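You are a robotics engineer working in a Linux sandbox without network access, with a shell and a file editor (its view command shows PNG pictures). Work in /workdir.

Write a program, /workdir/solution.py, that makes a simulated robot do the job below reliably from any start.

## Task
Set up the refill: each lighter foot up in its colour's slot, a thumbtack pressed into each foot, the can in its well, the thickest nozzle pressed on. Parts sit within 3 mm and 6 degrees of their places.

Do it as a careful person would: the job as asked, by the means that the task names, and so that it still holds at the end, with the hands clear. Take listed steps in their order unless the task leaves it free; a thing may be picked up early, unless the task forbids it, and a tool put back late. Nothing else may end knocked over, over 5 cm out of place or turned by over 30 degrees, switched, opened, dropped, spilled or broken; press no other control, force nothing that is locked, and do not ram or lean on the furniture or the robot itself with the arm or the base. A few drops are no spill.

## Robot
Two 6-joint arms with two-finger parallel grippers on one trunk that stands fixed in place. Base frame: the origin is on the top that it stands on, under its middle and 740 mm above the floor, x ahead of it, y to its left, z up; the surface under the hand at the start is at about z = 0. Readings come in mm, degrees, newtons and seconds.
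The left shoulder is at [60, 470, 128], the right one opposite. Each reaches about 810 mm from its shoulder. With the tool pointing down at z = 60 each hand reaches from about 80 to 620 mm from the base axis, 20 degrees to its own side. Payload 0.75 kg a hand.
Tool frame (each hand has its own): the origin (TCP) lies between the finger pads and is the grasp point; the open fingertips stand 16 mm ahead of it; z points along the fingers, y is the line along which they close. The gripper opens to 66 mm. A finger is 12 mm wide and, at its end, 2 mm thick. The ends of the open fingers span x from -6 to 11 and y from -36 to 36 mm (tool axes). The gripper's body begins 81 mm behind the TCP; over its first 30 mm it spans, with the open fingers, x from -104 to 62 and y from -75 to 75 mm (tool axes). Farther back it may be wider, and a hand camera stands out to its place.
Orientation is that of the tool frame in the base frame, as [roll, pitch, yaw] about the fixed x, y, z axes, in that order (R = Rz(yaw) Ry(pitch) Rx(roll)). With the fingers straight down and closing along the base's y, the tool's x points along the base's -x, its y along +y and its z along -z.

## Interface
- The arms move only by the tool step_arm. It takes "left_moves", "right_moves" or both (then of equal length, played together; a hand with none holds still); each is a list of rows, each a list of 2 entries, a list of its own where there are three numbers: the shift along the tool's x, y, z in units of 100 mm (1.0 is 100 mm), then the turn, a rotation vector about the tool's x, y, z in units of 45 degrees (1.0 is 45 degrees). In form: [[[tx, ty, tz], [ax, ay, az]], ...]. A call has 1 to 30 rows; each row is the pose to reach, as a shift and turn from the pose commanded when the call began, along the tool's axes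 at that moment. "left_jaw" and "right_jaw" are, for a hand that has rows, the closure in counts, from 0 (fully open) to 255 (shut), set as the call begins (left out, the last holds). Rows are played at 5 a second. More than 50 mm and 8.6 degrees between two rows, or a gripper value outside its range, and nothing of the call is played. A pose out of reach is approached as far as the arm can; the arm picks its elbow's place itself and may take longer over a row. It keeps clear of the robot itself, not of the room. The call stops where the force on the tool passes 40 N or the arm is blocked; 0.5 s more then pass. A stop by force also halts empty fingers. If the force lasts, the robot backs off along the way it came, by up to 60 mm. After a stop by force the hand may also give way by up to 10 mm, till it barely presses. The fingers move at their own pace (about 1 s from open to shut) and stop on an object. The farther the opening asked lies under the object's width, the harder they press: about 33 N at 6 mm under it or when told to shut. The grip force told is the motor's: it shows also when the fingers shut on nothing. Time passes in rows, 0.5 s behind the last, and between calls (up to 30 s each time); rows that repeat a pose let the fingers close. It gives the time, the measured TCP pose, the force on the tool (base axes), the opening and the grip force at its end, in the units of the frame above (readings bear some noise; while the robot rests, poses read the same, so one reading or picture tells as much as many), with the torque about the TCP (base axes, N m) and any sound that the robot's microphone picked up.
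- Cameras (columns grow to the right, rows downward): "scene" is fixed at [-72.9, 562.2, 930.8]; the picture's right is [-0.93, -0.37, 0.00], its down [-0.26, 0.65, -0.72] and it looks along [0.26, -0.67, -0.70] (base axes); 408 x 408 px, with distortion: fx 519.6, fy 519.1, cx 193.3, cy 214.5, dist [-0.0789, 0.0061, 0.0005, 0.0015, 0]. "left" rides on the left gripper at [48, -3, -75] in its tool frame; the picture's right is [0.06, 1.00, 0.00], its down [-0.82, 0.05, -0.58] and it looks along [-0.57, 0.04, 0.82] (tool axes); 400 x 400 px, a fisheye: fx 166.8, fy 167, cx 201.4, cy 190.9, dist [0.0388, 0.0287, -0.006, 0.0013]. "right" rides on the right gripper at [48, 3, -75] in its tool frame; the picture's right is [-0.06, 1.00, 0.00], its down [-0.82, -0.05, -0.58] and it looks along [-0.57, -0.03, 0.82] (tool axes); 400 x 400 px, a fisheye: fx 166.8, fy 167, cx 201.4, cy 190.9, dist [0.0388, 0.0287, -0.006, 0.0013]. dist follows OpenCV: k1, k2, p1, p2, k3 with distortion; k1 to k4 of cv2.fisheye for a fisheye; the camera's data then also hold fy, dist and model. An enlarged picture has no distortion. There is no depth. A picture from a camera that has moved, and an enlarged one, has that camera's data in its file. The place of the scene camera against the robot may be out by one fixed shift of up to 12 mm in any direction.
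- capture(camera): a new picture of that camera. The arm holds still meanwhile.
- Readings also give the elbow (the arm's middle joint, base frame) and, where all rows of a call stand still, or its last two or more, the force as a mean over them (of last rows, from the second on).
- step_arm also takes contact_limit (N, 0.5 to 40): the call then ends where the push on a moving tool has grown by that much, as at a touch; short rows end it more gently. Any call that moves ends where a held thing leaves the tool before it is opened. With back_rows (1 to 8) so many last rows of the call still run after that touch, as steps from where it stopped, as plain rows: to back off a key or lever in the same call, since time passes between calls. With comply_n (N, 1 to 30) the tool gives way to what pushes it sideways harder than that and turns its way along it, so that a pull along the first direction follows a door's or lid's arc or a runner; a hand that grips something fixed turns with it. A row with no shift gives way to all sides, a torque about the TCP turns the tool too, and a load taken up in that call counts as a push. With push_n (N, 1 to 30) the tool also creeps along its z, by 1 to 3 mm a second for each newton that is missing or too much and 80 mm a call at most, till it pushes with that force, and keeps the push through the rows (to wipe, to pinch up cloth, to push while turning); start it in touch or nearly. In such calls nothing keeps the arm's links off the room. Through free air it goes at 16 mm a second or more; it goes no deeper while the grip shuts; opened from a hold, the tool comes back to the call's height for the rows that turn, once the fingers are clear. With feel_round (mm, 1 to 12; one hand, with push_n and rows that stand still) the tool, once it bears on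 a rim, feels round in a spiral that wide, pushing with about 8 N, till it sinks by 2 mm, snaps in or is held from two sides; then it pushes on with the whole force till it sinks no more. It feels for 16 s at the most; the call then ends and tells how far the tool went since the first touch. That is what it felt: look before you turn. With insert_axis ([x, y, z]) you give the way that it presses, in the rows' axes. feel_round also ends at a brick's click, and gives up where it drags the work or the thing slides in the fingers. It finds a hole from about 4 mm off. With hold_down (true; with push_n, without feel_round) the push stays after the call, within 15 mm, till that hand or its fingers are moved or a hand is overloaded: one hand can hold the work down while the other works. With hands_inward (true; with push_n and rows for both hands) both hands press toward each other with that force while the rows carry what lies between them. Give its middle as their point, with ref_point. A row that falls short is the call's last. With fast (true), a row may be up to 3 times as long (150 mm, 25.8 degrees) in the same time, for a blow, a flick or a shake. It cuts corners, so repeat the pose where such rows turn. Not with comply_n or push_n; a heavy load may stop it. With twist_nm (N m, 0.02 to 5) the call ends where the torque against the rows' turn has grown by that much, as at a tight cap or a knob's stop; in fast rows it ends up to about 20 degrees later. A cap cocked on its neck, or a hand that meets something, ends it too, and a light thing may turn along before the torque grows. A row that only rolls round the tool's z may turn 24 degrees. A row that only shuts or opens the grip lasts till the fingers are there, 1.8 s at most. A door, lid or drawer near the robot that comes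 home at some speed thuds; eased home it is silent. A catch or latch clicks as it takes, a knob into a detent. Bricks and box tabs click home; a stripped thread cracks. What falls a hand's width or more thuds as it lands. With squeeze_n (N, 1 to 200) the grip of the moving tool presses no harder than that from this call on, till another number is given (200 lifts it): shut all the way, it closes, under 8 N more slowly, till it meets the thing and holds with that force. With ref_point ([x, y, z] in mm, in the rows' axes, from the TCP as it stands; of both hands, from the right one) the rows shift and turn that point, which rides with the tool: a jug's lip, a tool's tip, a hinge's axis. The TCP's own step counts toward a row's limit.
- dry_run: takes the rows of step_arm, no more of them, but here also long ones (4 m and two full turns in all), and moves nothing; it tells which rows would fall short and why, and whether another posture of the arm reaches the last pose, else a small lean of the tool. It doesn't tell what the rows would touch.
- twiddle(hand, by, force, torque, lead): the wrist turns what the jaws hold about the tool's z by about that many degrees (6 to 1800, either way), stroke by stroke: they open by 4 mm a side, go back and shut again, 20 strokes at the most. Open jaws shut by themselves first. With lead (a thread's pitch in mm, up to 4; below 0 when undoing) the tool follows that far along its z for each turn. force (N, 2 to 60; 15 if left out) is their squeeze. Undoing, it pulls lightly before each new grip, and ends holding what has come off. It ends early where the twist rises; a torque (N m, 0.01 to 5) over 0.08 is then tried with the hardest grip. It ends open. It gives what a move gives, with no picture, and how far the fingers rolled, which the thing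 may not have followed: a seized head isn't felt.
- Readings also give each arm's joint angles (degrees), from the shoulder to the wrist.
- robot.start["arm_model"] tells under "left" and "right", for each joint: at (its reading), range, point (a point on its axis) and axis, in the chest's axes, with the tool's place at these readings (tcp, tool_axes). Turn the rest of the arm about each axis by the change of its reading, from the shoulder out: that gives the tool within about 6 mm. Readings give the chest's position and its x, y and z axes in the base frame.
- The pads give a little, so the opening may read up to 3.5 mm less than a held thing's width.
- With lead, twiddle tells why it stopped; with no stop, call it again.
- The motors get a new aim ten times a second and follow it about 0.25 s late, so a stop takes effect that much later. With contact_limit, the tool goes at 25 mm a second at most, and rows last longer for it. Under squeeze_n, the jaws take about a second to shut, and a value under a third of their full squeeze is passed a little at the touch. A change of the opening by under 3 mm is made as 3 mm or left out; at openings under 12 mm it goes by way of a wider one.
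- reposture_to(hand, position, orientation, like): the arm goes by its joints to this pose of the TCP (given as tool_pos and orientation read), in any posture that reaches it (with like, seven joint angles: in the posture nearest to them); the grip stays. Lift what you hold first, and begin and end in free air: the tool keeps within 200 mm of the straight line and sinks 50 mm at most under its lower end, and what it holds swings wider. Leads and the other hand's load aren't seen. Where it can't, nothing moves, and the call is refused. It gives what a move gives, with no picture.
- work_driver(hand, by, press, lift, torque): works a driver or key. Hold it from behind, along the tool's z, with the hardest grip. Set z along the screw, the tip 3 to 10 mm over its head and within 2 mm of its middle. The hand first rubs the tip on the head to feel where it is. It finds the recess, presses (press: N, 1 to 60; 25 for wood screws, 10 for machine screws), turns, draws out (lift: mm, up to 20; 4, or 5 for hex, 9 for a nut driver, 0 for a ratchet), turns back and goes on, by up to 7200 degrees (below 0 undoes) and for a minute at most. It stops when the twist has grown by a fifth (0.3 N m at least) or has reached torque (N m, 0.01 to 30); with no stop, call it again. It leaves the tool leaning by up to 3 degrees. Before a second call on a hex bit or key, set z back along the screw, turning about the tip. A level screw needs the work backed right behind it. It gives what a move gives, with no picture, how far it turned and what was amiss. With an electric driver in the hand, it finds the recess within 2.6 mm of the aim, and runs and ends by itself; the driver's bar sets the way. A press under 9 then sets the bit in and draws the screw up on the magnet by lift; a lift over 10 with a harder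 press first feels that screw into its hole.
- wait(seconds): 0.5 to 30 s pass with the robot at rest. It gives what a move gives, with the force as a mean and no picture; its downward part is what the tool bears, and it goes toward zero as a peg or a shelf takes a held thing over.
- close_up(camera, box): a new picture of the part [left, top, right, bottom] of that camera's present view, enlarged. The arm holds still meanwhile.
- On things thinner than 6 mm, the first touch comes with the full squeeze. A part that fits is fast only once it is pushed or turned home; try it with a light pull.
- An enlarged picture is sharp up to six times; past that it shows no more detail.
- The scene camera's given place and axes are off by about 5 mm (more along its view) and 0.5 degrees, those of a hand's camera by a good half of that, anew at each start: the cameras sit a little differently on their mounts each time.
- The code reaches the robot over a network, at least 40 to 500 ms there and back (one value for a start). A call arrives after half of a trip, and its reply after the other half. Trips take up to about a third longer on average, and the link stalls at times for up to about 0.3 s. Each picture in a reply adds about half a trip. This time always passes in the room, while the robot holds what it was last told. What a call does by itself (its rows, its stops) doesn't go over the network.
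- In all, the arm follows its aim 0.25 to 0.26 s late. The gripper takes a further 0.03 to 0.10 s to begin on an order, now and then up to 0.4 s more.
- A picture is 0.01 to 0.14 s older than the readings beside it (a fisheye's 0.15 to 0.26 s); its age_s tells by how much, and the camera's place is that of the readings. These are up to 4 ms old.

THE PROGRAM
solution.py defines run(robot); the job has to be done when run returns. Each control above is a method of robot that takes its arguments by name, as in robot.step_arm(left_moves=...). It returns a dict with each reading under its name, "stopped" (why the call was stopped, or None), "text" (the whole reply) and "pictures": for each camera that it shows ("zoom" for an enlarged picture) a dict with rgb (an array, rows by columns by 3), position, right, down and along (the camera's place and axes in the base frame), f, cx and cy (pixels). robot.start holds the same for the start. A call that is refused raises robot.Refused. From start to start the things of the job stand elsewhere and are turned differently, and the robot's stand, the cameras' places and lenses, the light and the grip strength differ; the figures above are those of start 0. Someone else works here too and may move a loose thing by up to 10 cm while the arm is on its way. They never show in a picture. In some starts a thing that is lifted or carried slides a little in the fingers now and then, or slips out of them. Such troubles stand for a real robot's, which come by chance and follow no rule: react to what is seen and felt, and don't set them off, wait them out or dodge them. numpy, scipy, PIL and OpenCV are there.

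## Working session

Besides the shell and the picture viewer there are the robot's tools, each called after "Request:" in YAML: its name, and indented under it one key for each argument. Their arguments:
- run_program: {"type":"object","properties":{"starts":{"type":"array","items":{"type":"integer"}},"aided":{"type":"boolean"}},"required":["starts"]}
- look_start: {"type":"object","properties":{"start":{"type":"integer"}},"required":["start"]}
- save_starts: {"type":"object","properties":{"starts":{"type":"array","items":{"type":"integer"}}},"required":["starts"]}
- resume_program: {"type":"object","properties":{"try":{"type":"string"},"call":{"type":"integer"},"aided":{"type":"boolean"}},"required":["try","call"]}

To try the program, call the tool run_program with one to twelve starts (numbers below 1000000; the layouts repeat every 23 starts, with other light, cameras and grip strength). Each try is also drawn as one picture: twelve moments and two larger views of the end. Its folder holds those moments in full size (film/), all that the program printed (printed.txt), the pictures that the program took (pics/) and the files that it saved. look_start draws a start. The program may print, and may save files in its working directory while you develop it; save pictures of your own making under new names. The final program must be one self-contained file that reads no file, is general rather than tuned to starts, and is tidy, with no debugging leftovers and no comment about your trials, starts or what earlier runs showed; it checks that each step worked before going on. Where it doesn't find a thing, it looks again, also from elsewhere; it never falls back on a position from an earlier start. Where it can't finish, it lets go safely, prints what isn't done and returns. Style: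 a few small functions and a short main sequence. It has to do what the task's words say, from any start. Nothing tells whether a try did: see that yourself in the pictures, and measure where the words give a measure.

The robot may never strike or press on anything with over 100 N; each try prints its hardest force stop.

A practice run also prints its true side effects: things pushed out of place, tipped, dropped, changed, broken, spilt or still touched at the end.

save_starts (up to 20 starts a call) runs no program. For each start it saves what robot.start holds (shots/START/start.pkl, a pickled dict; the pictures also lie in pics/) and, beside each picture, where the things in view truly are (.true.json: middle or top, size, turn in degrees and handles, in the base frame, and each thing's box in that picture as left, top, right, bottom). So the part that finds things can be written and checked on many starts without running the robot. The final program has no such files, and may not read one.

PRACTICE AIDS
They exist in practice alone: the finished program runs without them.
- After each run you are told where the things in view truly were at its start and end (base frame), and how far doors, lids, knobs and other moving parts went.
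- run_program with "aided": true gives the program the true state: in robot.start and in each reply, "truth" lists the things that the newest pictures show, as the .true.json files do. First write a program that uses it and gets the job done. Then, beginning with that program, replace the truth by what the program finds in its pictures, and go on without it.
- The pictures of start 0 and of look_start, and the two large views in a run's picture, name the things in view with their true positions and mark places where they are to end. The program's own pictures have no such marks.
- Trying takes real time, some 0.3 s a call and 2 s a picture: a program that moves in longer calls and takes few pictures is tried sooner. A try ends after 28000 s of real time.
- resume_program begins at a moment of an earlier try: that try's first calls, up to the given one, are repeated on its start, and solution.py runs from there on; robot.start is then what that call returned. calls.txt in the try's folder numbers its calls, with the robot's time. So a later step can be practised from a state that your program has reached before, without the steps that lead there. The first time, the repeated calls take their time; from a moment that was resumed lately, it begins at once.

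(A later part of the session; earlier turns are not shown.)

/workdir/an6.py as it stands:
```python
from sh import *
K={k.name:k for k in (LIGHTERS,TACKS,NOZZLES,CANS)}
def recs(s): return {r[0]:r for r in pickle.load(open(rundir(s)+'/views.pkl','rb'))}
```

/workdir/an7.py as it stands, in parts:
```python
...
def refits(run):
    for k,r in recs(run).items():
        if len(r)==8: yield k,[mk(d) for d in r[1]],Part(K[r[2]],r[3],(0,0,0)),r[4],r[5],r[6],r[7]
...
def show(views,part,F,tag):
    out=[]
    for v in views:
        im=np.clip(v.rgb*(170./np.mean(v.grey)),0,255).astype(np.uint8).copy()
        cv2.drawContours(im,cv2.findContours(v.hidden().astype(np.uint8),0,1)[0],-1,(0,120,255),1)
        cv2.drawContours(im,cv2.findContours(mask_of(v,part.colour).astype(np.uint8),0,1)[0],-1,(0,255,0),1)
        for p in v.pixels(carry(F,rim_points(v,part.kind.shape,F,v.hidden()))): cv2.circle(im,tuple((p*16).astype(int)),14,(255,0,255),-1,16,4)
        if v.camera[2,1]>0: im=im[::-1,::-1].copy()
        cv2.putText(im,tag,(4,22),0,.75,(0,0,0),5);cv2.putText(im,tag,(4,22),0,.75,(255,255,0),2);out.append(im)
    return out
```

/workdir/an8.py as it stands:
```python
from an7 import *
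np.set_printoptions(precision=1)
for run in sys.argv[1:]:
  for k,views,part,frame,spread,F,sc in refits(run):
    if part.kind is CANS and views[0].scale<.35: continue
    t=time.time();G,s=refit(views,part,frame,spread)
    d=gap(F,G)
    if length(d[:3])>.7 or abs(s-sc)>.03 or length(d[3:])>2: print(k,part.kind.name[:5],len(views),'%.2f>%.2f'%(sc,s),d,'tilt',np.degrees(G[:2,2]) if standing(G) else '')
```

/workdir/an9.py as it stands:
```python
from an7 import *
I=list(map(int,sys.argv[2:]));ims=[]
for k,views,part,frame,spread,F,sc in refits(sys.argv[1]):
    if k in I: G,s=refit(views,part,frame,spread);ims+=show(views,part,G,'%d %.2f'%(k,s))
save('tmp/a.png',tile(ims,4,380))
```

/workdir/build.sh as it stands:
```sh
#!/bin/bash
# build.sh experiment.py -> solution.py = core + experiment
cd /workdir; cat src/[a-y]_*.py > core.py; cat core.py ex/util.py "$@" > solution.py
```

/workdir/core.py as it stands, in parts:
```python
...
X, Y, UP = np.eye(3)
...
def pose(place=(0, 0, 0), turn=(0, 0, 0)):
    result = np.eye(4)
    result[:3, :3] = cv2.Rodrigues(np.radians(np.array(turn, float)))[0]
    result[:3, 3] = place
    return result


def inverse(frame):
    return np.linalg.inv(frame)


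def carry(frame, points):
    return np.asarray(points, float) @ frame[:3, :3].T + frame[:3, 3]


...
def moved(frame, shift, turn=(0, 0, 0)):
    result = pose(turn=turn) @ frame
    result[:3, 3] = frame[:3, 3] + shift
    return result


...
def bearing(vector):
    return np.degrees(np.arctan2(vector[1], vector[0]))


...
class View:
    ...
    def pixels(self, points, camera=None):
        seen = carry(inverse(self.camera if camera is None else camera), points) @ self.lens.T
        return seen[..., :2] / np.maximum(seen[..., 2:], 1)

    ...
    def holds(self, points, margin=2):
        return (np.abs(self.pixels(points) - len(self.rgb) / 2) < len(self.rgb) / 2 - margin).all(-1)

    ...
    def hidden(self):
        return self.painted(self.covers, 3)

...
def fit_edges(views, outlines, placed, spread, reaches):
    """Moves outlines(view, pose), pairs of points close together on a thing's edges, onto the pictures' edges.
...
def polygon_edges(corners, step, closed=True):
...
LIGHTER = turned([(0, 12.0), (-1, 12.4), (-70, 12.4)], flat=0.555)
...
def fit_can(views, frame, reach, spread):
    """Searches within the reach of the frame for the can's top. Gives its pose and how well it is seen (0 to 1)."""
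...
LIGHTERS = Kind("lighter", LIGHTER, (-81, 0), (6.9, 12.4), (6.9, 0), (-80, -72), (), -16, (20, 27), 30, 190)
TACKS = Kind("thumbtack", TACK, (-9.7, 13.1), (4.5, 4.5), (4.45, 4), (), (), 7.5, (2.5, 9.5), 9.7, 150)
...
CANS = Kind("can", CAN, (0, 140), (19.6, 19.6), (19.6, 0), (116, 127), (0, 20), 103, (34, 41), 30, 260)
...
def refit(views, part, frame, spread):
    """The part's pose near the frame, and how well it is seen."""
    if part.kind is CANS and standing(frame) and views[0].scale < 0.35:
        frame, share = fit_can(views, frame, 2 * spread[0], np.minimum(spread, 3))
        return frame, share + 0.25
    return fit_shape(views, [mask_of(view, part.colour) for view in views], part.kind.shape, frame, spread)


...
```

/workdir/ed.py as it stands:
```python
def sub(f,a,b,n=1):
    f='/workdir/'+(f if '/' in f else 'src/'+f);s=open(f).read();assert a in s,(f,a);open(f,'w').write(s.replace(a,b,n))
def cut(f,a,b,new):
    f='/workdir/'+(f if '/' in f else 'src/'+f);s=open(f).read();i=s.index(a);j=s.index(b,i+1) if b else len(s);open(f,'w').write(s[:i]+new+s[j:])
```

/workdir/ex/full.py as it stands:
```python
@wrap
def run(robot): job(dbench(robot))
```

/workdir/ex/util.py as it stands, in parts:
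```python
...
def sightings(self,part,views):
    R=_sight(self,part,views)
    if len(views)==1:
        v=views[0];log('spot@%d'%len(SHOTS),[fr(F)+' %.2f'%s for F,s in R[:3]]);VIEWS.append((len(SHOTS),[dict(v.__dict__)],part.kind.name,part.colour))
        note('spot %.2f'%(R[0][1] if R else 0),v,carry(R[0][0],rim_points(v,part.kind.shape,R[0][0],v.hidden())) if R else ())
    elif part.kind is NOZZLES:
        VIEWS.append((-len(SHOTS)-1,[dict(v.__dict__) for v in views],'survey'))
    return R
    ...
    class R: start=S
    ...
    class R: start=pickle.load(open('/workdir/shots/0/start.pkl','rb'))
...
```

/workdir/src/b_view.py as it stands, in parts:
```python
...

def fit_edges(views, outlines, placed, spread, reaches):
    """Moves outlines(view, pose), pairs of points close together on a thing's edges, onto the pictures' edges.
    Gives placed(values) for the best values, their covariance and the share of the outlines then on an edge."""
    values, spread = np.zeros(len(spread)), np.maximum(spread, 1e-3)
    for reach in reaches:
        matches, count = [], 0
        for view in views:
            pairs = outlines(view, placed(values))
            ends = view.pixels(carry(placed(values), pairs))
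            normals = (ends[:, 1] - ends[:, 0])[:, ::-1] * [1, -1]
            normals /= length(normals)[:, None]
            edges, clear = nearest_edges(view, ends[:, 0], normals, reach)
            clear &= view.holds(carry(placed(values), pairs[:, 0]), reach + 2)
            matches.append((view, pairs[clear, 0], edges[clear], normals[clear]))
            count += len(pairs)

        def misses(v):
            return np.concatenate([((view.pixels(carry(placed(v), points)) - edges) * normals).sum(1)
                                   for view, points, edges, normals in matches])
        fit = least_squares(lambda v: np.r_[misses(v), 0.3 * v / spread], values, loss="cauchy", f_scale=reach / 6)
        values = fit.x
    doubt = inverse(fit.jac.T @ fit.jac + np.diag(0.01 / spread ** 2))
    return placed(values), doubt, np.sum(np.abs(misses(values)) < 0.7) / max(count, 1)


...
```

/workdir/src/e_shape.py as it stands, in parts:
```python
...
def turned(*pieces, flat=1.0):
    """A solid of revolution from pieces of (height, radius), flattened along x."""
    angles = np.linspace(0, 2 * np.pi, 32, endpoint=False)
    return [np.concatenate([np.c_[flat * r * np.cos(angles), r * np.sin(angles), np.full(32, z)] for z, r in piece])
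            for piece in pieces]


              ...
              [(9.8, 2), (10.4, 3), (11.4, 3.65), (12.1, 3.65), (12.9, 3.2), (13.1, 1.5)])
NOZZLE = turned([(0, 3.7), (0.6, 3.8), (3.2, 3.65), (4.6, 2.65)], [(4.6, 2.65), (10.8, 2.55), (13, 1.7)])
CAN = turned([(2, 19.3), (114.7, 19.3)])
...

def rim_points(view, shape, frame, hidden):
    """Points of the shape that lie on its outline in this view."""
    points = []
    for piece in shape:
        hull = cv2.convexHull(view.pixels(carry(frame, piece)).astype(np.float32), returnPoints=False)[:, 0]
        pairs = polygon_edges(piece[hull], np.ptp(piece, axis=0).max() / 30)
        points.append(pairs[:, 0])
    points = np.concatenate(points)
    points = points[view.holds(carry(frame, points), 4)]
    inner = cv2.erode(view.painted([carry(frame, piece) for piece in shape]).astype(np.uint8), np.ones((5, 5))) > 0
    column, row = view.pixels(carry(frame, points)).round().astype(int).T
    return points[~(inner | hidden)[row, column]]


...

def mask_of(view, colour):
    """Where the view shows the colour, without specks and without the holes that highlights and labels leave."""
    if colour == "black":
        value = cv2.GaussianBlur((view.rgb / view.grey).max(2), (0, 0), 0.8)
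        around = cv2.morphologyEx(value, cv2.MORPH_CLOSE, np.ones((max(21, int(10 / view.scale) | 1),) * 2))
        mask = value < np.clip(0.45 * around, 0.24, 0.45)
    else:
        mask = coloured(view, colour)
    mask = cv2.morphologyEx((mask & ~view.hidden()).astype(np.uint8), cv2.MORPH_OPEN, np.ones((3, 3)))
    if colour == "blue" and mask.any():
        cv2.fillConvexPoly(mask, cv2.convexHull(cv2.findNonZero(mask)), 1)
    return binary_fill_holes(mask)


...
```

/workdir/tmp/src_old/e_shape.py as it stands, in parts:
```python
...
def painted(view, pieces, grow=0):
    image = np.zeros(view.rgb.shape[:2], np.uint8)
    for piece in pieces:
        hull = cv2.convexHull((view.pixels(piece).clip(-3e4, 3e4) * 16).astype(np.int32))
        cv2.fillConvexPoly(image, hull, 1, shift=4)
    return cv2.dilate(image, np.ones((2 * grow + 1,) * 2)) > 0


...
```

View /workdir/tmp/a.png

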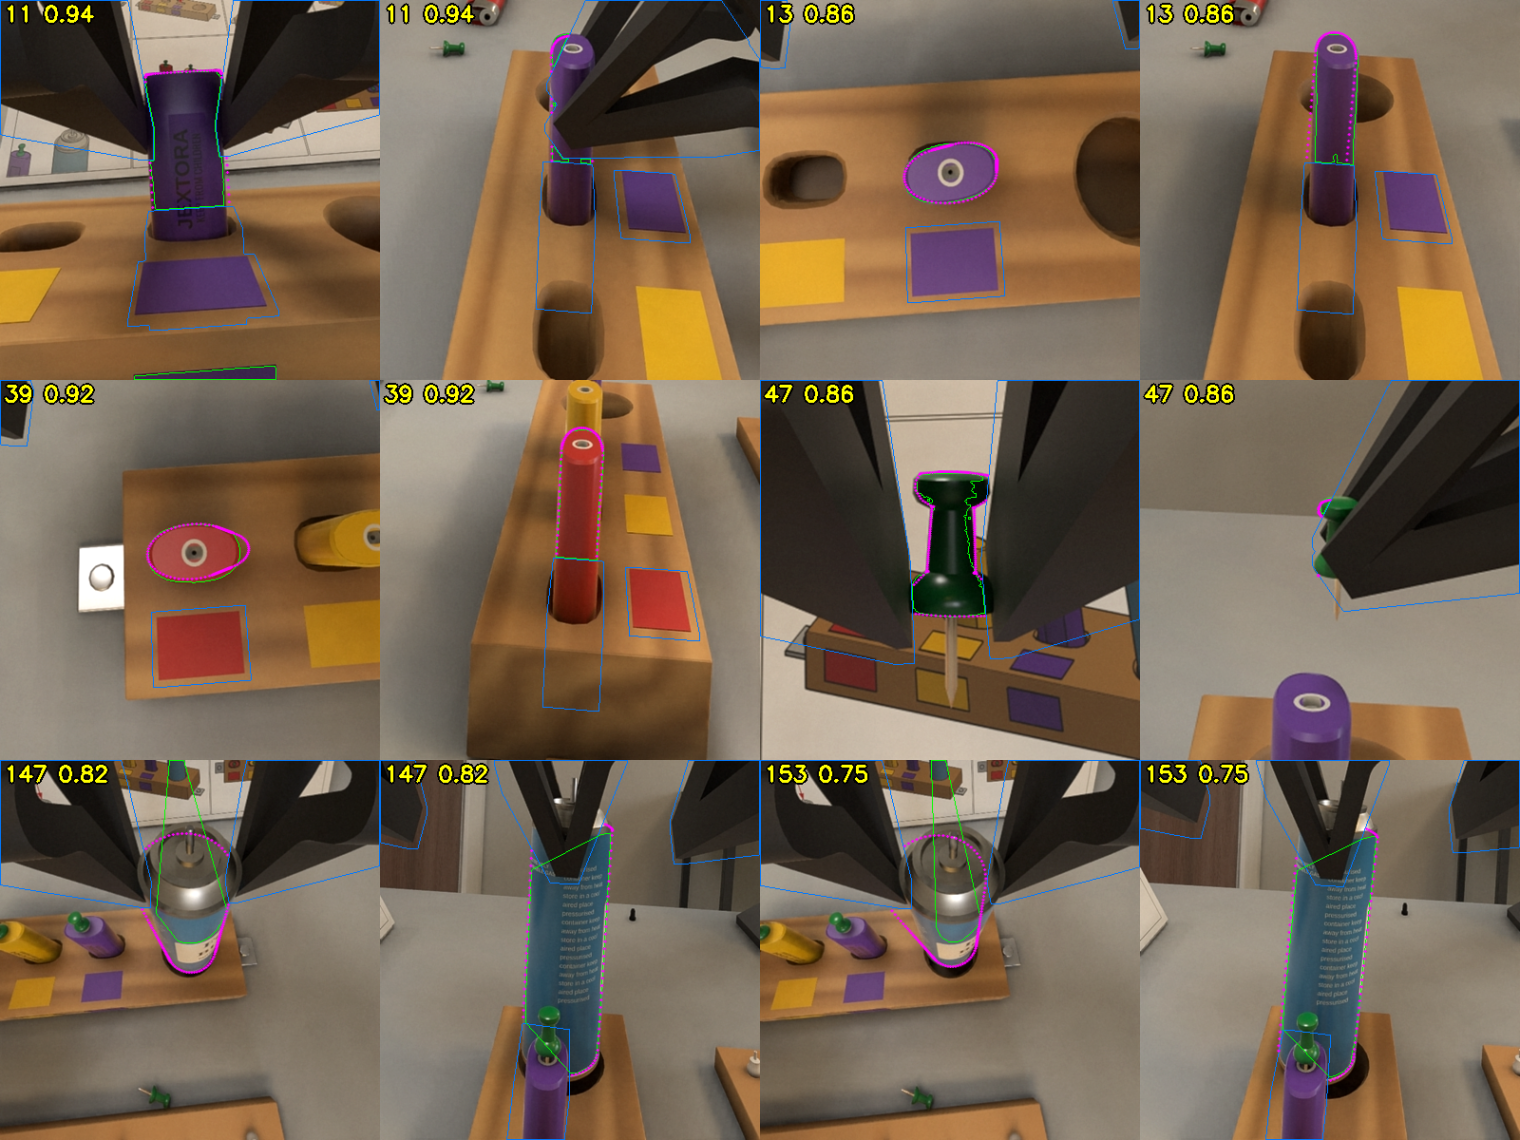

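```bash
cd /workdir && python - <<'E'
from ed import *
cut('e_shape.py','def rim_points','def mask_of','''def silhouette(view, shape, frame):
    """Pairs of points close together on the shape's outline, as far as the view shows it."""
    hulls = [piece[cv2.convexHull(view.pixels(carry(frame, piece)).astype(np.float32), returnPoints=False)[:, 0]] for piece in shape]
    pairs = np.concatenate([polygon_edges(hull, np.ptp(hull, axis=0).max() / 30) for hull in hulls])
    pairs = pairs[view.holds(carry(frame, pairs[:, 0]), 4)]
    inner = cv2.erode(view.painted([carry(frame, piece) for piece in shape]).astype(np.uint8), np.ones((5, 5))) > 0
    column, row = view.pixels(carry(frame, pairs[:, 0])).round().astype(int).T
    return pairs[~(inner | view.hidden())[row, column]]


def fit_masks(views, masks, shape, frame, spread):
    """Moves the shape onto the masks, by about the spread at most."""
    fields = [np.subtract(*(cv2.distanceTransform(side.astype(np.uint8), cv2.DIST_L2, 5).clip(0, 400) for side in (~mask, mask)))
              for mask in masks]
    values = np.zeros(6)

    def placed(v):
        return moved(frame, *np.split(v * spread, 2))
    for slack in (20, 8, 3, 1.5):
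        rims = [silhouette(view, shape, placed(values))[:, 0] for view in views]

        def misses(step):
            off = np.concatenate([map_coordinates(field, view.pixels(carry(placed(values + step), rim)).T[::-1], float, 1, "nearest")
                                  for view, field, rim in zip(views, fields, rims)])
            return np.r_[np.sign(off) * np.sqrt(np.log1p((off / slack) ** 2)), 8 * (values + step) / slack]
        values = values + least_squares(misses, np.zeros(6), max_nfev=12, ftol=1e-3).x
    return placed(values)


def agreement(views, masks, shape, frame):
    """How well the shape in this frame agrees with the masks (0 to 1)."""
    shared, joint, pieces = 0, 1, [carry(frame, piece) for piece in shape]
    for view, mask in zip(views, masks):
        inside, near, shown = view.painted(pieces), view.painted(pieces, 12), ~view.hidden()
        shared += np.sum(inside & mask & shown)
        joint += np.sum((inside | mask & near) & shown)
    return shared / joint


def fit_shape(views, masks, shape, frame, spread):
    frame = fit_masks(views, masks, shape, frame, spread)
    return frame, agreement(views, masks, shape, frame)


def fit_silhouette(views, shape, frame, spread, reaches):
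    """Moves the shape's outline onto the edges in the views. Gives its pose and the share of it that is on an edge."""
    return fit_edges(views, lambda view, at: silhouette(view, shape, at), lambda v: moved(frame, v[:3], v[3:]), spread, reaches)[::2]


''')
sub('e_shape.py','NOZZLE = turned','PIN = turned([(0, 0.55), (-8.3, 0.55), (-9.7, 0.05)])\nNOZZLE = turned')
sub('ex/util.py','rim_points(v,part.kind.shape,F,v.hidden())','silhouette(v,part.kind.shape+PIN*(part.kind is TACKS),F)[:,0]')
sub('ex/util.py','rim_points(v,part.kind.shape,R[0][0],v.hidden())','silhouette(v,part.kind.shape,R[0][0])[:,0]')
E
./build.sh ex/full.py; sed -i 's/rim_points(v,part.kind.shape,F,v.hidden())/silhouette(v,full(part),F)[:,0]/; s/^    out=\[\]$/    out=[]/' an7.py; cat >> an7.py <<'E'
def full(part): return turned([(0,19.4),(117.8,19.4)]) if part.kind is CANS else part.kind.shape+PIN*(part.kind is TACKS)
def refit2(views,part,frame,spread):
    masks=[mask_of(v,part.colour) for v in views]
    if part.kind is CANS: return fit_silhouette(views,full(part),frame,spread,(10,6,4,3,2))
    F=fit_masks(views,masks,part.kind.shape,frame,spread)
    G,sh=fit_silhouette(views,full(part),F,spread,(6,4,3,2))
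    return G,agreement(views,masks,part.kind.shape,G)
E
sed -i 's/G,s=refit(/G,s=refit2(/' an8.py an9.py; sed -i 's/if part.kind is CANS and views\[0\].scale<.35: continue/if len(views)<2 or part.kind is CANS and (views[0].scale<.35 or k>160): continue/' an8.py; python an8.py runs/033_start1 | sed 's/  */ /g'; rm -f tmp/a.png; python an9.py runs/033_start1 9 13 39 47 147 153
```

```text
11 light 2 0.91>0.93 [ 0.5 0.8 0.2 -0.2 3.8 -0. ] tilt [1.7 0.4]
13 light 2 0.82>0.85 [-0.1 -0. -0.7 -5.2 0.6 -0. ] tilt [-2.1 5. ]
15 light 2 0.84>0.86 [ 0.2 -0.2 -0.8 -5.2 0.7 -0. ] tilt [-2.8 4.5]
27 light 2 0.94>0.94 [ 0.2 -0.4 1.1 5.6 0.4 -0. ] tilt [ 0.6 -5.6]
33 light 2 0.88>0.87 [ 0. 0.1 0.7 0.8 -0.2 -0. ] tilt [-0.1 -0.5]
35 light 2 0.92>0.95 [ 0.1 -0.1 0.3 0.1 4.1 0. ] tilt [ 1.9 -0.5]
37 light 2 0.81>0.87 [-0.3 0.1 -0.9 -6.6 0.4 0. ] tilt [-2.4 5.8]
39 light 2 0.94>0.92 [-0.5 0.5 -0.6 -5.1 -1.4 0.1] tilt [-1.7 3.7]
47 thumb 2 0.81>0.83 [-1.3 0.3 0.2 2.7 1.2 0. ] tilt [ 1. -1.8]
49 thumb 2 0.79>0.81 [-1.1 0.3 0.2 2.8 1.8 0.1] tilt [ 1.1 -2.8]
51 thumb 2 0.80>0.82 [-1. 0. 0.1 0.1 4.3 -0. ] tilt [ 3.7 -0.1]
53 thumb 2 0.50>0.94 [-1.1 -2. 2.1 0.4 1.8 -0. ] tilt [1. 0.]
71 thumb 2 0.52>0.53 [0.1 0.2 0.4 2.4 4.3 0.1] tilt [ 3.1 -3.6]
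77 thumb 2 0.80>0.80 [-0.9 0.1 0.2 0.7 -1.8 0. ] tilt [-3. 0.1]
79 thumb 2 0.82>0.83 [-2.1 0.1 0.4 0.6 0.5 -0. ] tilt [ 0.9 -1. ]
81 thumb 2 0.81>0.82 [-0.8 0. 0.2 1. -1.8 0. ] tilt [-2.1 -1. ]
121 can 2 0.83>0.53 [-0.1 -0.6 1.2 -0.1 0.2 -0. ] tilt [-0.4 0. ]
123 can 2 0.81>0.56 [ 0.2 -0.4 -1.7 0.3 0.1 0. ] tilt [-0.1 -0. ]
125 can 2 0.48>0.50 [-0. -0.8 1.7 1. -0. -0. ] tilt [-0.3 -1.5]
127 can 2 0.79>0.48 [ 2.1 -0.6 0.9 0.3 -1.7 -0. ] tilt [-3.5 -2. ]
129 can 2 0.76>0.43 [ 1.4 -0.3 -0.5 0.7 -0.9 0. ] tilt [-1.5 -0.5]
133 can 2 0.82>0.56 [ 0.1 -0.7 0.9 0.3 0.1 -0. ] tilt [-1.2 -0.9]
135 can 2 0.76>0.61 [-0.5 -0.5 -0.2 1.6 0.3 0. ] tilt [ 0.4 -1. ]
137 can 2 0.47>0.55 [-0.2 -1.4 1.1 1.3 0. 0. ] tilt [-0.5 -2.1]
145 can 2 0.83>0.53 [ 0.2 -0.9 1.3 -0.1 0.9 -0. ] tilt [0.6 0.4]
147 can 2 0.82>0.47 [-0. -0.3 1.7 0.9 0.2 0. ] tilt [-0.3 -0.8]
149 can 2 0.48>0.48 [ 0.6 0.7 1.4 1.5 -0.3 -0. ] tilt [-0.2 -1.2]
151 can 2 0.77>0.49 [ 3.8 0.2 5.1 0.8 -2.5 0. ] tilt [-4.1 -1.3]
153 can 2 0.71>0.49 [ 3.7 0.4 -1.2 1.3 -2.6 0. ] tilt [-3.1 -1.2]
155 can 2 0.74>0.49 [ 2.7 0.2 2.2 1. -2. 0. ] tilt [-2.3 -0.7]
157 can 2 0.74>0.49 [ 1.2 -1.2 2.7 1.7 -0.8 0. ] tilt [-1.7 -2. ]
159 can 2 0.78>0.49 [ 2.1 -1. 3.8 0.8 -1.9 0. ] tilt [-3.3 -1.7]
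```

View /workdir/tmp/a.png

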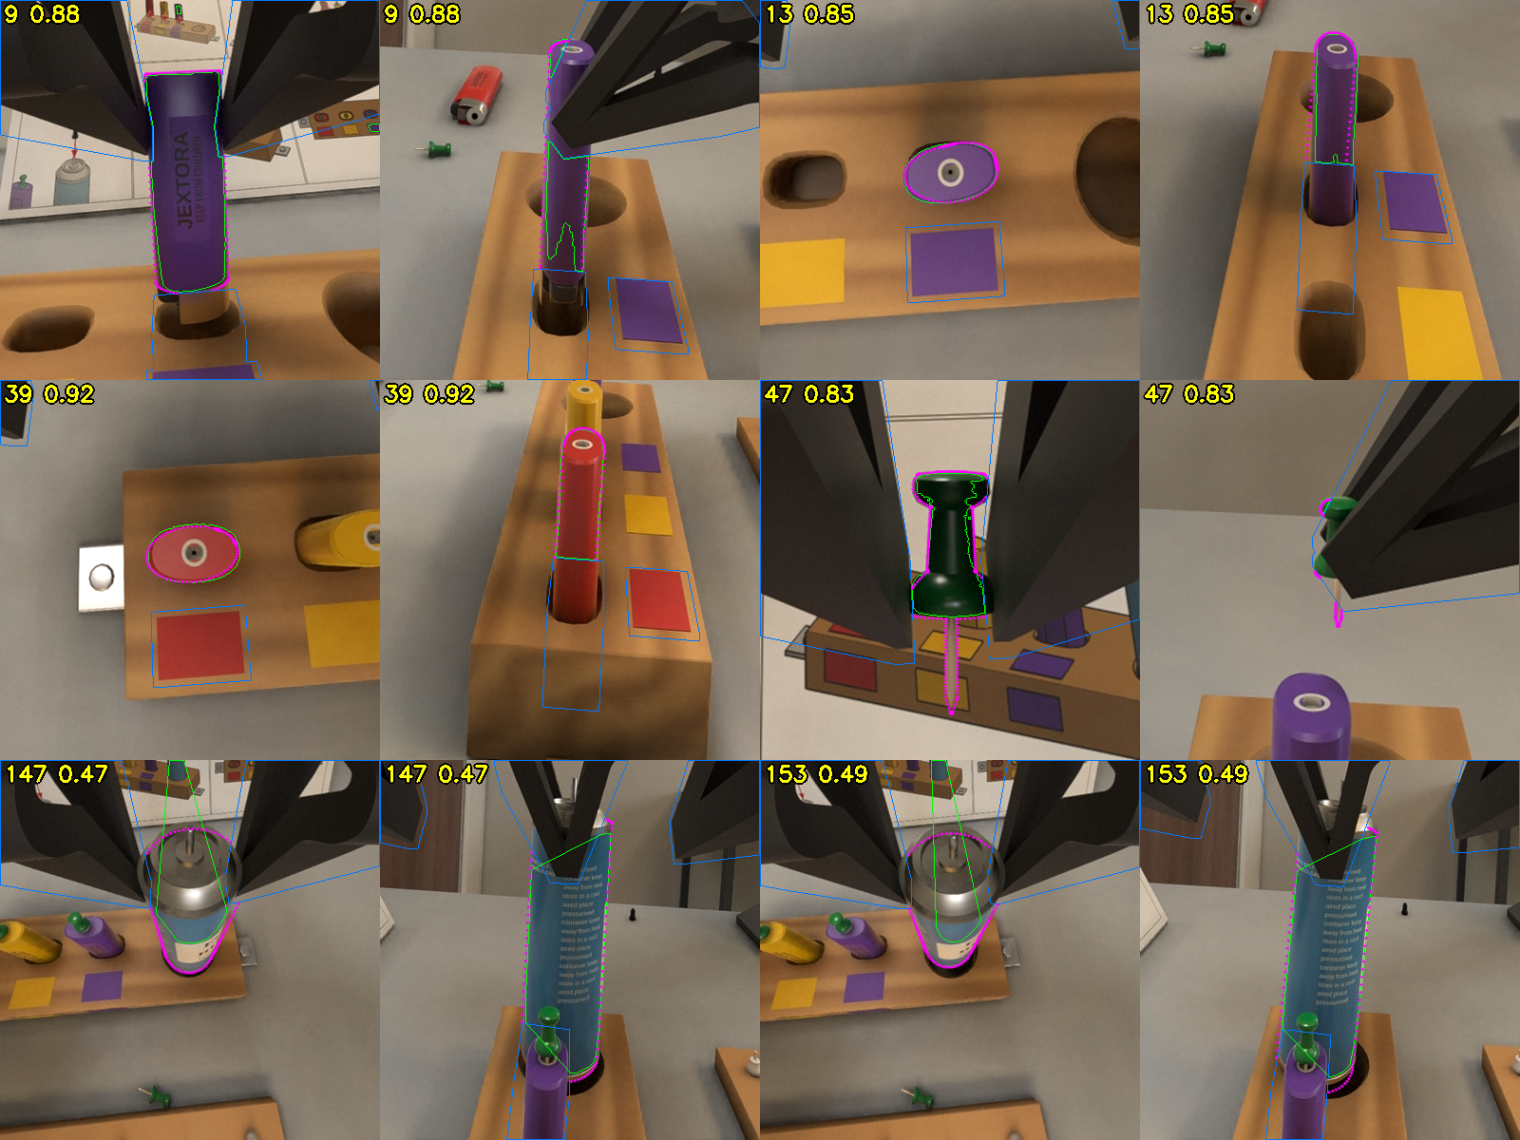

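```bash
cd /workdir && cat > an10.py <<'E'
from an7 import *
np.set_printoptions(precision=1)
for run in sys.argv[1:]:
  print(run)
  for k,views,part,frame,spread,F,sc in refits(run):
    if len(views)<2 or spread[0]!=2 or part.kind not in (LIGHTERS,CANS): continue
    f=(lambda v,fr,s:refit(v,part,fr,s)) if part.kind is CANS else (lambda v,fr,s:refit2(v,part,fr,s))
    fr=pose(frame[:3,3],bearing(frame[:3,0])*UP)
    G,s=f(views,fr,(2,2,3,.1,.1,6*(part.kind is LIGHTERS)))
    o=[]
    for v in views:
        H=(fit_can([v],G,1,(1,1,1,0,0,0))[0] if part.kind is CANS else fit_silhouette([v],LIGHTER,G,(1,1,1,0,0,0),(4,3,2))[0])
        o.append((H-G)[:3,3]@v.camera[:3,:3])
    print(k,part.kind.name[:3],'%.2f'%s,G[:3,3],'yaw %.1f'%bearing(G[:3,0]),np.degrees(G[:2,2]),'R',o[0],'L',o[1])
E
python an10.py runs/033_start1 runs/033_start7 runs/034_start7| sed 's/  */ /g'; for r in 1 7; do grep -A1 "inspect .* lighter" runs/033_start$r/log.txt >/dev/null; grep -E "^ *[0-9]+ #[0-9]+ +(= \[.*\] \[.*\] $)" runs/033_start$r/log.txt | head -7 | sed 's/  */ /g'; done
```

```text
runs/033_start1
13 lig 0.89 [ 6. -9.4 88.7] yaw -1.0 [ 0.5 -0.1] R [-0.1 1.4 -2.5] L [ 0.2 4.1 -10.7]
15 lig 0.93 [ 5.8 -9.7 88.9] yaw 3.0 [ 1.3 -3.5] R [-0.2 1. -2. ] L [ 0.1 1.4 -3.4]
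27 lig 0.93 [ 6.2 41.1 88.3] yaw 5.6 [ 0.4 -0. ] R [-0.2 0.8 -1.9] L [ 0.6 4.1 -10.7]
37 lig 0.92 [ 6.6 90.4 88. ] yaw 5.4 [ 0.2 -0. ] R [-0. -0. 0.1] L [ 0.1 6.2 -16.8]
39 lig 0.93 [ 6.4 90.2 87.8] yaw 1.0 [-0.2 -0. ] R [-0.1 -2. 4.2] L [-0.1 2.3 -5.9]
45 lig 0.93 [ 6. -10. 87.9] yaw 2.5 [-0. -0.] R [-0. -0.1 0.3] L [ 0.1 4.4 -10.2]
69 lig 0.93 [ 6.3 40.2 87.7] yaw 2.3 [1.3 0. ] R [-0. 0.1 -0.1] L [ 0.4 4.9 -12.6]
75 lig 0.94 [ 6.2 40.4 87.4] yaw 3.0 [-0. -0.] R [ 0. -0.2 0.3] L [ 0.8 5.7 -13.1]
runs/033_start7
13 lig 0.94 [ 6.3 -9.9 88.3] yaw 1.4 [ 0.3 -4.7] R [-0.4 3.1 -6.4] L [ 0.1 2.5 -6.6]
25 lig 0.94 [ 6.3 40. 88. ] yaw 3.5 [-0.3 -4.1] R [-0.3 2.9 -6. ] L [ 0.1 0.4 -1.1]
35 lig 0.93 [ 6.5 90.2 87.5] yaw 4.4 [ 0.8 -0. ] R [-0.1 1.4 -2.8] L [ 0. 1.6 -4.5]
39 lig 0.97 [ 6.4 -9.8 86.4] yaw 2.0 [ 0. -0.] R [ 0.1 0.2 -0.6] L [ 0.4 2.6 -6.3]
53 lig 0.97 [ 6.3 40.2 86.8] yaw -0.1 [-0. 0.1] R [ 0.1 0.1 -0.4] L [ 1. 6.1 -14.3]
69 lig 0.97 [ 6.3 90.3 86.7] yaw 2.6 [-0.3 0.1] R [ 0. 0.1 -0.4] L [0.1 0.2 0.7]
155 can 0.83 [ 3.2 -76.2 5.6] yaw -15.0 [-1. 0.1] R [-0. 0.1 -0.1] L [-0.4 0.1 -0.7]
157 can 0.97 [ 0.1 -76. 5.9] yaw -15.0 [0.1 0. ] R [-0. -0.2 0.4] L [-0. 0. -0.]
161 can 0.92 [ 0. -75.9 6.1] yaw -15.0 [ 0.1 -0. ] R [-0. -0.3 0.4] L [ 0.1 0.2 -0.4]
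runs/034_start7
2 can 0.98 [ 0.4 -75.8 5.9] yaw -15.0 [-0.1 -0. ] R [ 0. -0. 0.1] L [-0. -0. 0.1]
10 can 0.80 [ -0.2 -75.8 5.4] yaw -15.0 [0.3 0. ] R [-0. -0. -0.1] L [ 0.1 0.2 -0.4]
14 can 0.86 [ 0.3 -75.8 5.4] yaw -15.0 [0.3 0.2] R [-0. 0.1 -0.2] L [ 0. 0.2 -0.4]
18 can 0.79 [ -0.2 -75.9 5.4] yaw -15.0 [0.8 0.4] R [-0. 0.1 -0.4] L [ 0.1 0.2 -0.4]
22 can 0.87 [ 0.5 -75.7 5.4] yaw -15.0 [0.3 0.2] R [-0. 0.1 -0.2] L [ 0. 0.2 -0.3]
26 can 0.82 [ 0.2 -76. 5.4] yaw -15.0 [ 0. -0.1] R [-0. 0. -0.2] L [ 0.1 0.2 -0.4]
30 can 0.83 [ -0. -75.4 5.5] yaw -15.0 [0.6 0.2] R [-0. 0. -0.2] L [ 0.1 0.1 -0.2]
34 can 0.87 [ 0.8 -75.3 5.6] yaw -15.0 [0.3 0.3] R [-0. 0.2 -0.4] L [-0. 0.1 -0.2]
 253 #155 = [-0. 0.5 1.4] [-2.8 -0.1 5.3] 
 308 #181 = [-0.3 0.5 1.3] [-3.5 -0.7 2.9] 
 464 #283 = [0.2 0.6 0.8] [0.2 0. 2.6] 
 573 #340 = [0.8 0.9 1.1] [-2.8 -0.8 7.7] 
 629 #365 = [0.4 0.7 1.1] [-0.3 -1.4 -0.8] 
1451 #820 = [-0.1 -0.5 3.1] [-0.3 -0.3 0. ] 
1522 #852 = [-0.1 -0.9 1. ] [-0.5 -0.5 0. ] 
 264 #169 = [0.3 0.1 0.4] [ 0.9 -0. 2. ] 
 440 #275 = [0.4 0.2 0.1] [-0.1 -0.1 -0. ] 
 549 #343 = [0.4 0.3 0.1] [0.4 0.1 2.6] 
 695 #417 = [ 0.1 -0.4 3.1] [-0.9 0.8 0. ] 
 754 #448 = [ 0.4 -0.1 0.8] [-0.6 1.6 0. ] 
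 905 #527 = [-0.5 -0.6 2.8] [0.5 0.7 0. ] 
 963 #557 = [ 0.1 -0.3 0.1] [0.3 0.8 0. ] 
```

```bash
cd /workdir && python - <<'E'
from ed import *
sub('b_view.py','''        fit = least_squares(lambda v: np.r_[misses(v), 0.3 * v / spread], values, loss="cauchy", f_scale=reach / 6)
        values = fit.x
    doubt = inverse(fit.jac.T @ fit.jac + np.diag(0.01 / spread ** 2))
    return placed(values), doubt,''','''        fit = least_squares(lambda step: np.r_[softened(misses(values + step * spread), reach / 6), values / spread + step],
                            0 * values, ftol=1e-5)
        values = values + fit.x * spread
    doubt = inverse(fit.jac.T @ fit.jac) * np.outer(spread, spread)
    return placed(values), doubt,''')
sub('b_view.py','def fit_edges','''def softened(misses, slack):
    """Misses as they count in a fit: those far beyond the slack count for little."""
    return slack * np.sign(misses) * np.sqrt(np.log1p((misses / slack) ** 2))


def fit_edges''')
sub('e_shape.py','np.sign(off) * np.sqrt(np.log1p((off / slack) ** 2)), 8 * (values + step) / slack]','softened(off, slack), 8 * (values + step)]')
sub('e_shape.py','(-8.3, 0.55), (-9.7, 0.05)','(-7.6, 0.55), (-9, 0.05)')
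E
./build.sh ex/full.py; sed -i 's/(2,2,3,.1,.1,6/(2,2,2,.3,.3,8/' an10.py; python an10.py runs/033_start1 runs/033_start7 | sed 's/  */ /g' | cut -d R -f1; python an8.py runs/033_start1 runs/033_start7 | sed 's/  */ /g' | grep -v light
```

```text
runs/033_start1
13 lig 0.89 [ 5.9 -9.4 88.7] yaw -0.7 [ 0.2 -0. ] 
15 lig 0.93 [ 5.7 -9.7 88.4] yaw 3.1 [ 0.2 -0.1] 
27 lig 0.93 [ 6.1 41. 88.3] yaw 5.6 [ 0.2 -0. ] 
37 lig 0.91 [ 6.6 90.4 88. ] yaw 5.4 [ 0.1 -0. ] 
39 lig 0.93 [ 6.4 90.2 87.8] yaw 1.0 [-0.1 -0. ] 
45 lig 0.93 [ 6. -10. 87.9] yaw 2.5 [-0. -0.] 
69 lig 0.93 [ 6.1 40.1 87.7] yaw 2.4 [ 0.1 -0. ] 
75 lig 0.94 [ 6.2 40.4 87.4] yaw 2.8 [-0. 0.] 
runs/033_start7
13 lig 0.94 [ 6.1 -9.9 87.4] yaw 6.8 [ 0.1 -0. ] 
25 lig 0.94 [ 6.3 40.2 87.4] yaw 3.6 [-0.2 -0. ] 
35 lig 0.94 [ 6.3 90.2 87.5] yaw 4.0 [ 0.2 -0. ] 
39 lig 0.97 [ 6.4 -9.8 86.4] yaw 2.0 [ 0. -0.] 
53 lig 0.97 [ 6.3 40.2 86.8] yaw -0.0 [-0. 0.1] 
69 lig 0.97 [ 6.4 90.2 86.7] yaw 2.7 [-0.1 0. ] 
155 can 0.81 [ 1.7 -76.2 5.6] yaw -15.0 [-0.3 0.1] 
157 can 0.97 [ 0.1 -76. 5.9] yaw -15.0 [0.1 0. ] 
161 can 0.93 [ 0.1 -75.9 6.1] yaw -15.0 [ 0. -0.] 
47 thumb 2 0.81>0.84 [-1.3 0.3 0.2 2.8 1.2 0. ] tilt [ 1.1 -1.9]
49 thumb 2 0.79>0.81 [-1.1 0.3 0.2 2.8 1.9 0.1] tilt [ 1.2 -2.8]
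51 thumb 2 0.80>0.82 [-1. -0. 0.1 -0.4 4.2 -0. ] tilt [3.5 0.4]
53 thumb 2 0.50>0.93 [-1.1 -1.9 2.1 0.7 1.9 -0. ] tilt [ 1.1 -0.3]
71 thumb 2 0.52>0.53 [0.1 0.2 0.3 2.3 3.9 0.1] tilt [ 2.7 -3.5]
77 thumb 2 0.80>0.80 [-1. 0. 0.2 0.5 -1.3 0. ] tilt [-2.5 0.3]
79 thumb 2 0.82>0.83 [-3.2 0.1 0.5 0.6 2.5 -0. ] tilt [ 2.8 -1. ]
81 thumb 2 0.81>0.82 [-0.8 0. 0.2 1. -1.8 0. ] tilt [-2.1 -1. ]
121 can 2 0.83>0.54 [-0.1 -0.6 1.2 -0.1 0.2 -0. ] tilt [-0.4 0. ]
123 can 2 0.81>0.56 [ 0.2 -0.3 -1.7 0.3 0.1 0. ] tilt [-0.1 -0. ]
125 can 2 0.48>0.50 [-0. -0.7 1.7 1.1 -0. -0. ] tilt [-0.3 -1.5]
127 can 2 0.79>0.48 [ 2.1 -0.7 1. 0.1 -1.7 -0. ] tilt [-3.5 -1.9]
129 can 2 0.76>0.42 [ 1.4 -0.3 -0.4 0.7 -0.9 0. ] tilt [-1.5 -0.5]
133 can 2 0.82>0.56 [ 0.2 -0.6 0.9 0.3 0.1 -0. ] tilt [-1.2 -0.9]
135 can 2 0.76>0.61 [-0.5 -0.5 -0.2 1.6 0.3 0. ] tilt [ 0.4 -1. ]
137 can 2 0.47>0.54 [-0.2 -1.4 1.1 1.4 0. 0. ] tilt [-0.5 -2.1]
145 can 2 0.83>0.55 [-0.1 -0.8 4.5 -0.4 0.5 -0. ] tilt [0.2 0.6]
147 can 2 0.82>0.47 [-0. -0.3 1.7 0.9 0.2 0. ] tilt [-0.3 -0.8]
149 can 2 0.48>0.48 [ 0.6 0.6 1.4 1.5 -0.3 -0. ] tilt [-0.2 -1.1]
151 can 2 0.77>0.49 [ 3.8 0.2 5. 0.7 -2.5 0. ] tilt [-4.1 -1.3]
153 can 2 0.71>0.47 [ 3.7 0.4 -1.2 1.3 -2.6 0. ] tilt [-3. -1.2]
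155 can 2 0.74>0.49 [ 2.7 0.2 2.2 1. -2. 0. ] tilt [-2.3 -0.7]
157 can 2 0.74>0.50 [ 1.2 -1.2 2.7 1.7 -0.8 0. ] tilt [-1.7 -2. ]
159 can 2 0.78>0.50 [ 2.1 -1. 3.4 0.7 -1.9 0. ] tilt [-3.3 -1.5]
41 thumb 2 0.90>0.92 [-0.3 0.2 0.2 2.2 0.6 0.1] tilt [ 1.1 -3.3]
45 thumb 2 0.85>0.91 [-0.6 -0.2 0.2 -2.3 6.6 -0.1] tilt [5.9 2.8]
55 thumb 2 0.90>0.90 [-0.5 -0.1 0.2 -0.9 -2.3 -0. ] tilt [-0.6 1.1]
61 thumb 2 0.92>0.92 [ 0.2 -0. 0.2 -0.4 -2.1 -0. ] tilt [-1.6 1.1]
71 thumb 2 0.87>0.87 [-1. 0.1 0.1 0.5 2.2 0. ] tilt [ 2.6 -1. ]
84 can 2 0.74>0.79 [-1.1 -0.8 5.7 -0.8 0.8 -0. ] tilt [0.1 0.7]
86 can 2 0.72>0.79 [-0.5 -0.3 1.9 -0.5 0.5 0. ] tilt [0.8 0.7]
88 can 2 0.55>0.60 [-0.3 0.2 1.7 -0.3 0.3 -0. ] tilt [0.3 0.5]
90 can 2 0.72>0.75 [ 0.7 0.5 4.6 0.3 -0.9 0. ] tilt [-2.3 -0.6]
92 can 2 0.71>0.76 [-0.2 1. 4.4 0.7 0.1 0. ] tilt [-1. -0.4]
94 can 2 0.70>0.76 [-0.3 0.5 1.6 0.6 0.3 0. ] tilt [-0. -0.5]
96 can 2 0.52>0.57 [-0.6 0.5 -0.1 0.7 0.4 -0. ] tilt [ 0.5 -0.9]
98 can 2 0.72>0.75 [-0.1 0.7 3.3 0.7 0.2 0. ] tilt [-1.7 -1.2]
100 can 2 0.68>0.72 [-0.2 0.8 -0.3 0.8 0.3 0. ] tilt [ 0.3 -0.5]
102 can 2 0.50>0.64 [-0.8 0.7 0.1 0.9 0.6 -0. ] tilt [ 0.7 -1. ]
107 can 2 0.74>0.78 [-0.7 -0.1 2.8 -0.3 0.6 -0. ] tilt [-0.7 0.3]
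109 can 2 0.72>0.75 [-0.6 0.1 0.3 -0. 0.4 -0. ] tilt [0.4 0. ]
111 can 2 0.55>0.63 [-0.9 -0.1 -0.6 -0.3 0.7 -0. ] tilt [ 0.3 -0. ]
113 can 2 0.73>0.76 [ 0.5 0.5 2.2 0.2 -0.6 0. ] tilt [-1.8 -0.6]
115 can 2 0.69>0.76 [ 0.5 0.6 2.5 0.2 -0.3 0. ] tilt [-0.6 -0.1]
117 can 2 0.53>0.67 [-1.4 0.5 -0.3 0.2 1. -0. ] tilt [ 0.3 -0.2]
119 can 2 0.73>0.74 [-0.2 0.2 1.9 0.3 0.2 0. ] tilt [-1.9 -0.8]
121 can 2 0.70>0.77 [-0.4 0.4 -0.1 0.2 0.4 0. ] tilt [ 0. -0.2]
123 can 2 0.51>0.62 [-0.2 0.4 -4.2 0.8 0.2 0. ] tilt [ 0.2 -0.3]
128 can 2 0.74>0.70 [-0.6 0.4 2.3 -0.2 0.6 -0. ] tilt [-0.7 -0. ]
130 can 2 0.72>0.77 [-0.7 0.1 -0. -0.2 0.7 -0. ] tilt [0.5 0.3]
132 can 2 0.55>0.57 [-0.7 0.1 -0.9 -0.4 0.5 0. ] tilt [0.3 0.3]
134 can 2 0.74>0.79 [-0. 1. 1.8 0.2 0.3 0. ] tilt [-1.3 -0.6]
136 can 2 0.71>0.77 [-0.3 0.9 -0.2 0.2 0.4 0. ] tilt [ 0.5 -0.1]
138 can 2 0.53>0.66 [-1. 1. -2.2 -0.1 0.8 0. ] tilt [ 0.3 -0. ]
140 can 2 0.72>0.77 [-0.1 0.9 1.8 0. 0.1 0. ] tilt [-1.7 -0.9]
142 can 2 0.70>0.77 [-0.1 1. -0.5 -0. 0.3 -0. ] tilt [0.1 0.1]
144 can 2 0.52>0.64 [ 0.1 0.9 -4.8 -0.2 0.1 0. ] tilt [0.2 0.3]
149 can 2 0.74>0.77 [-0.2 -0.3 0. -0.6 0.3 -0. ] tilt [-0.3 0.7]
151 can 2 0.72>0.76 [-0.5 -0.3 -0.2 -0.3 0.4 -0. ] tilt [0.6 0.5]
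153 can 2 0.56>0.65 [-0.7 -0. 0.1 -0.1 0.7 -0. ] tilt [0.3 0.5]
163 nozzl 2 0.89>0.91 [ 0.1 0. 0.8 -0. -8.9 0. ] tilt [-9.3 -0.3]
165 nozzl 2 0.91>0.93 [ 0.1 0. 0.7 0. -7.5 0. ] tilt [-8.4 0. ]
167 nozzl 2 0.93>0.94 [ 0.2 0. 0.3 -0. -5.1 -0. ] tilt [-6.2 -0. ]
171 nozzl 2 0.00>0.02 [-3.1 -4.6 -4.2 1.7 -1.9 0. ] tilt [ 0.1 -1.2]
```

```bash
cd /workdir && rm -f tmp/a.png; python an9.py runs/033_start1 71 77 79; mv tmp/a.png tmp/b.png;  python an9.py runs/033_start7 41 71 165; python -c "
import cv2,numpy as np
a,b=cv2.imread('tmp/b.png'),cv2.imread('tmp/a.png');t=lambda m:[m[r*380:r*380+380,c*380:c*380+380] for r in (0,1) for c in range(4)][:6]
T=t(a)+t(b);cv2.imwrite('tmp/a.png',np.vstack([np.hstack(T[i:i+4]) for i in (0,4,8)]))"
```

```text
(no output)
```

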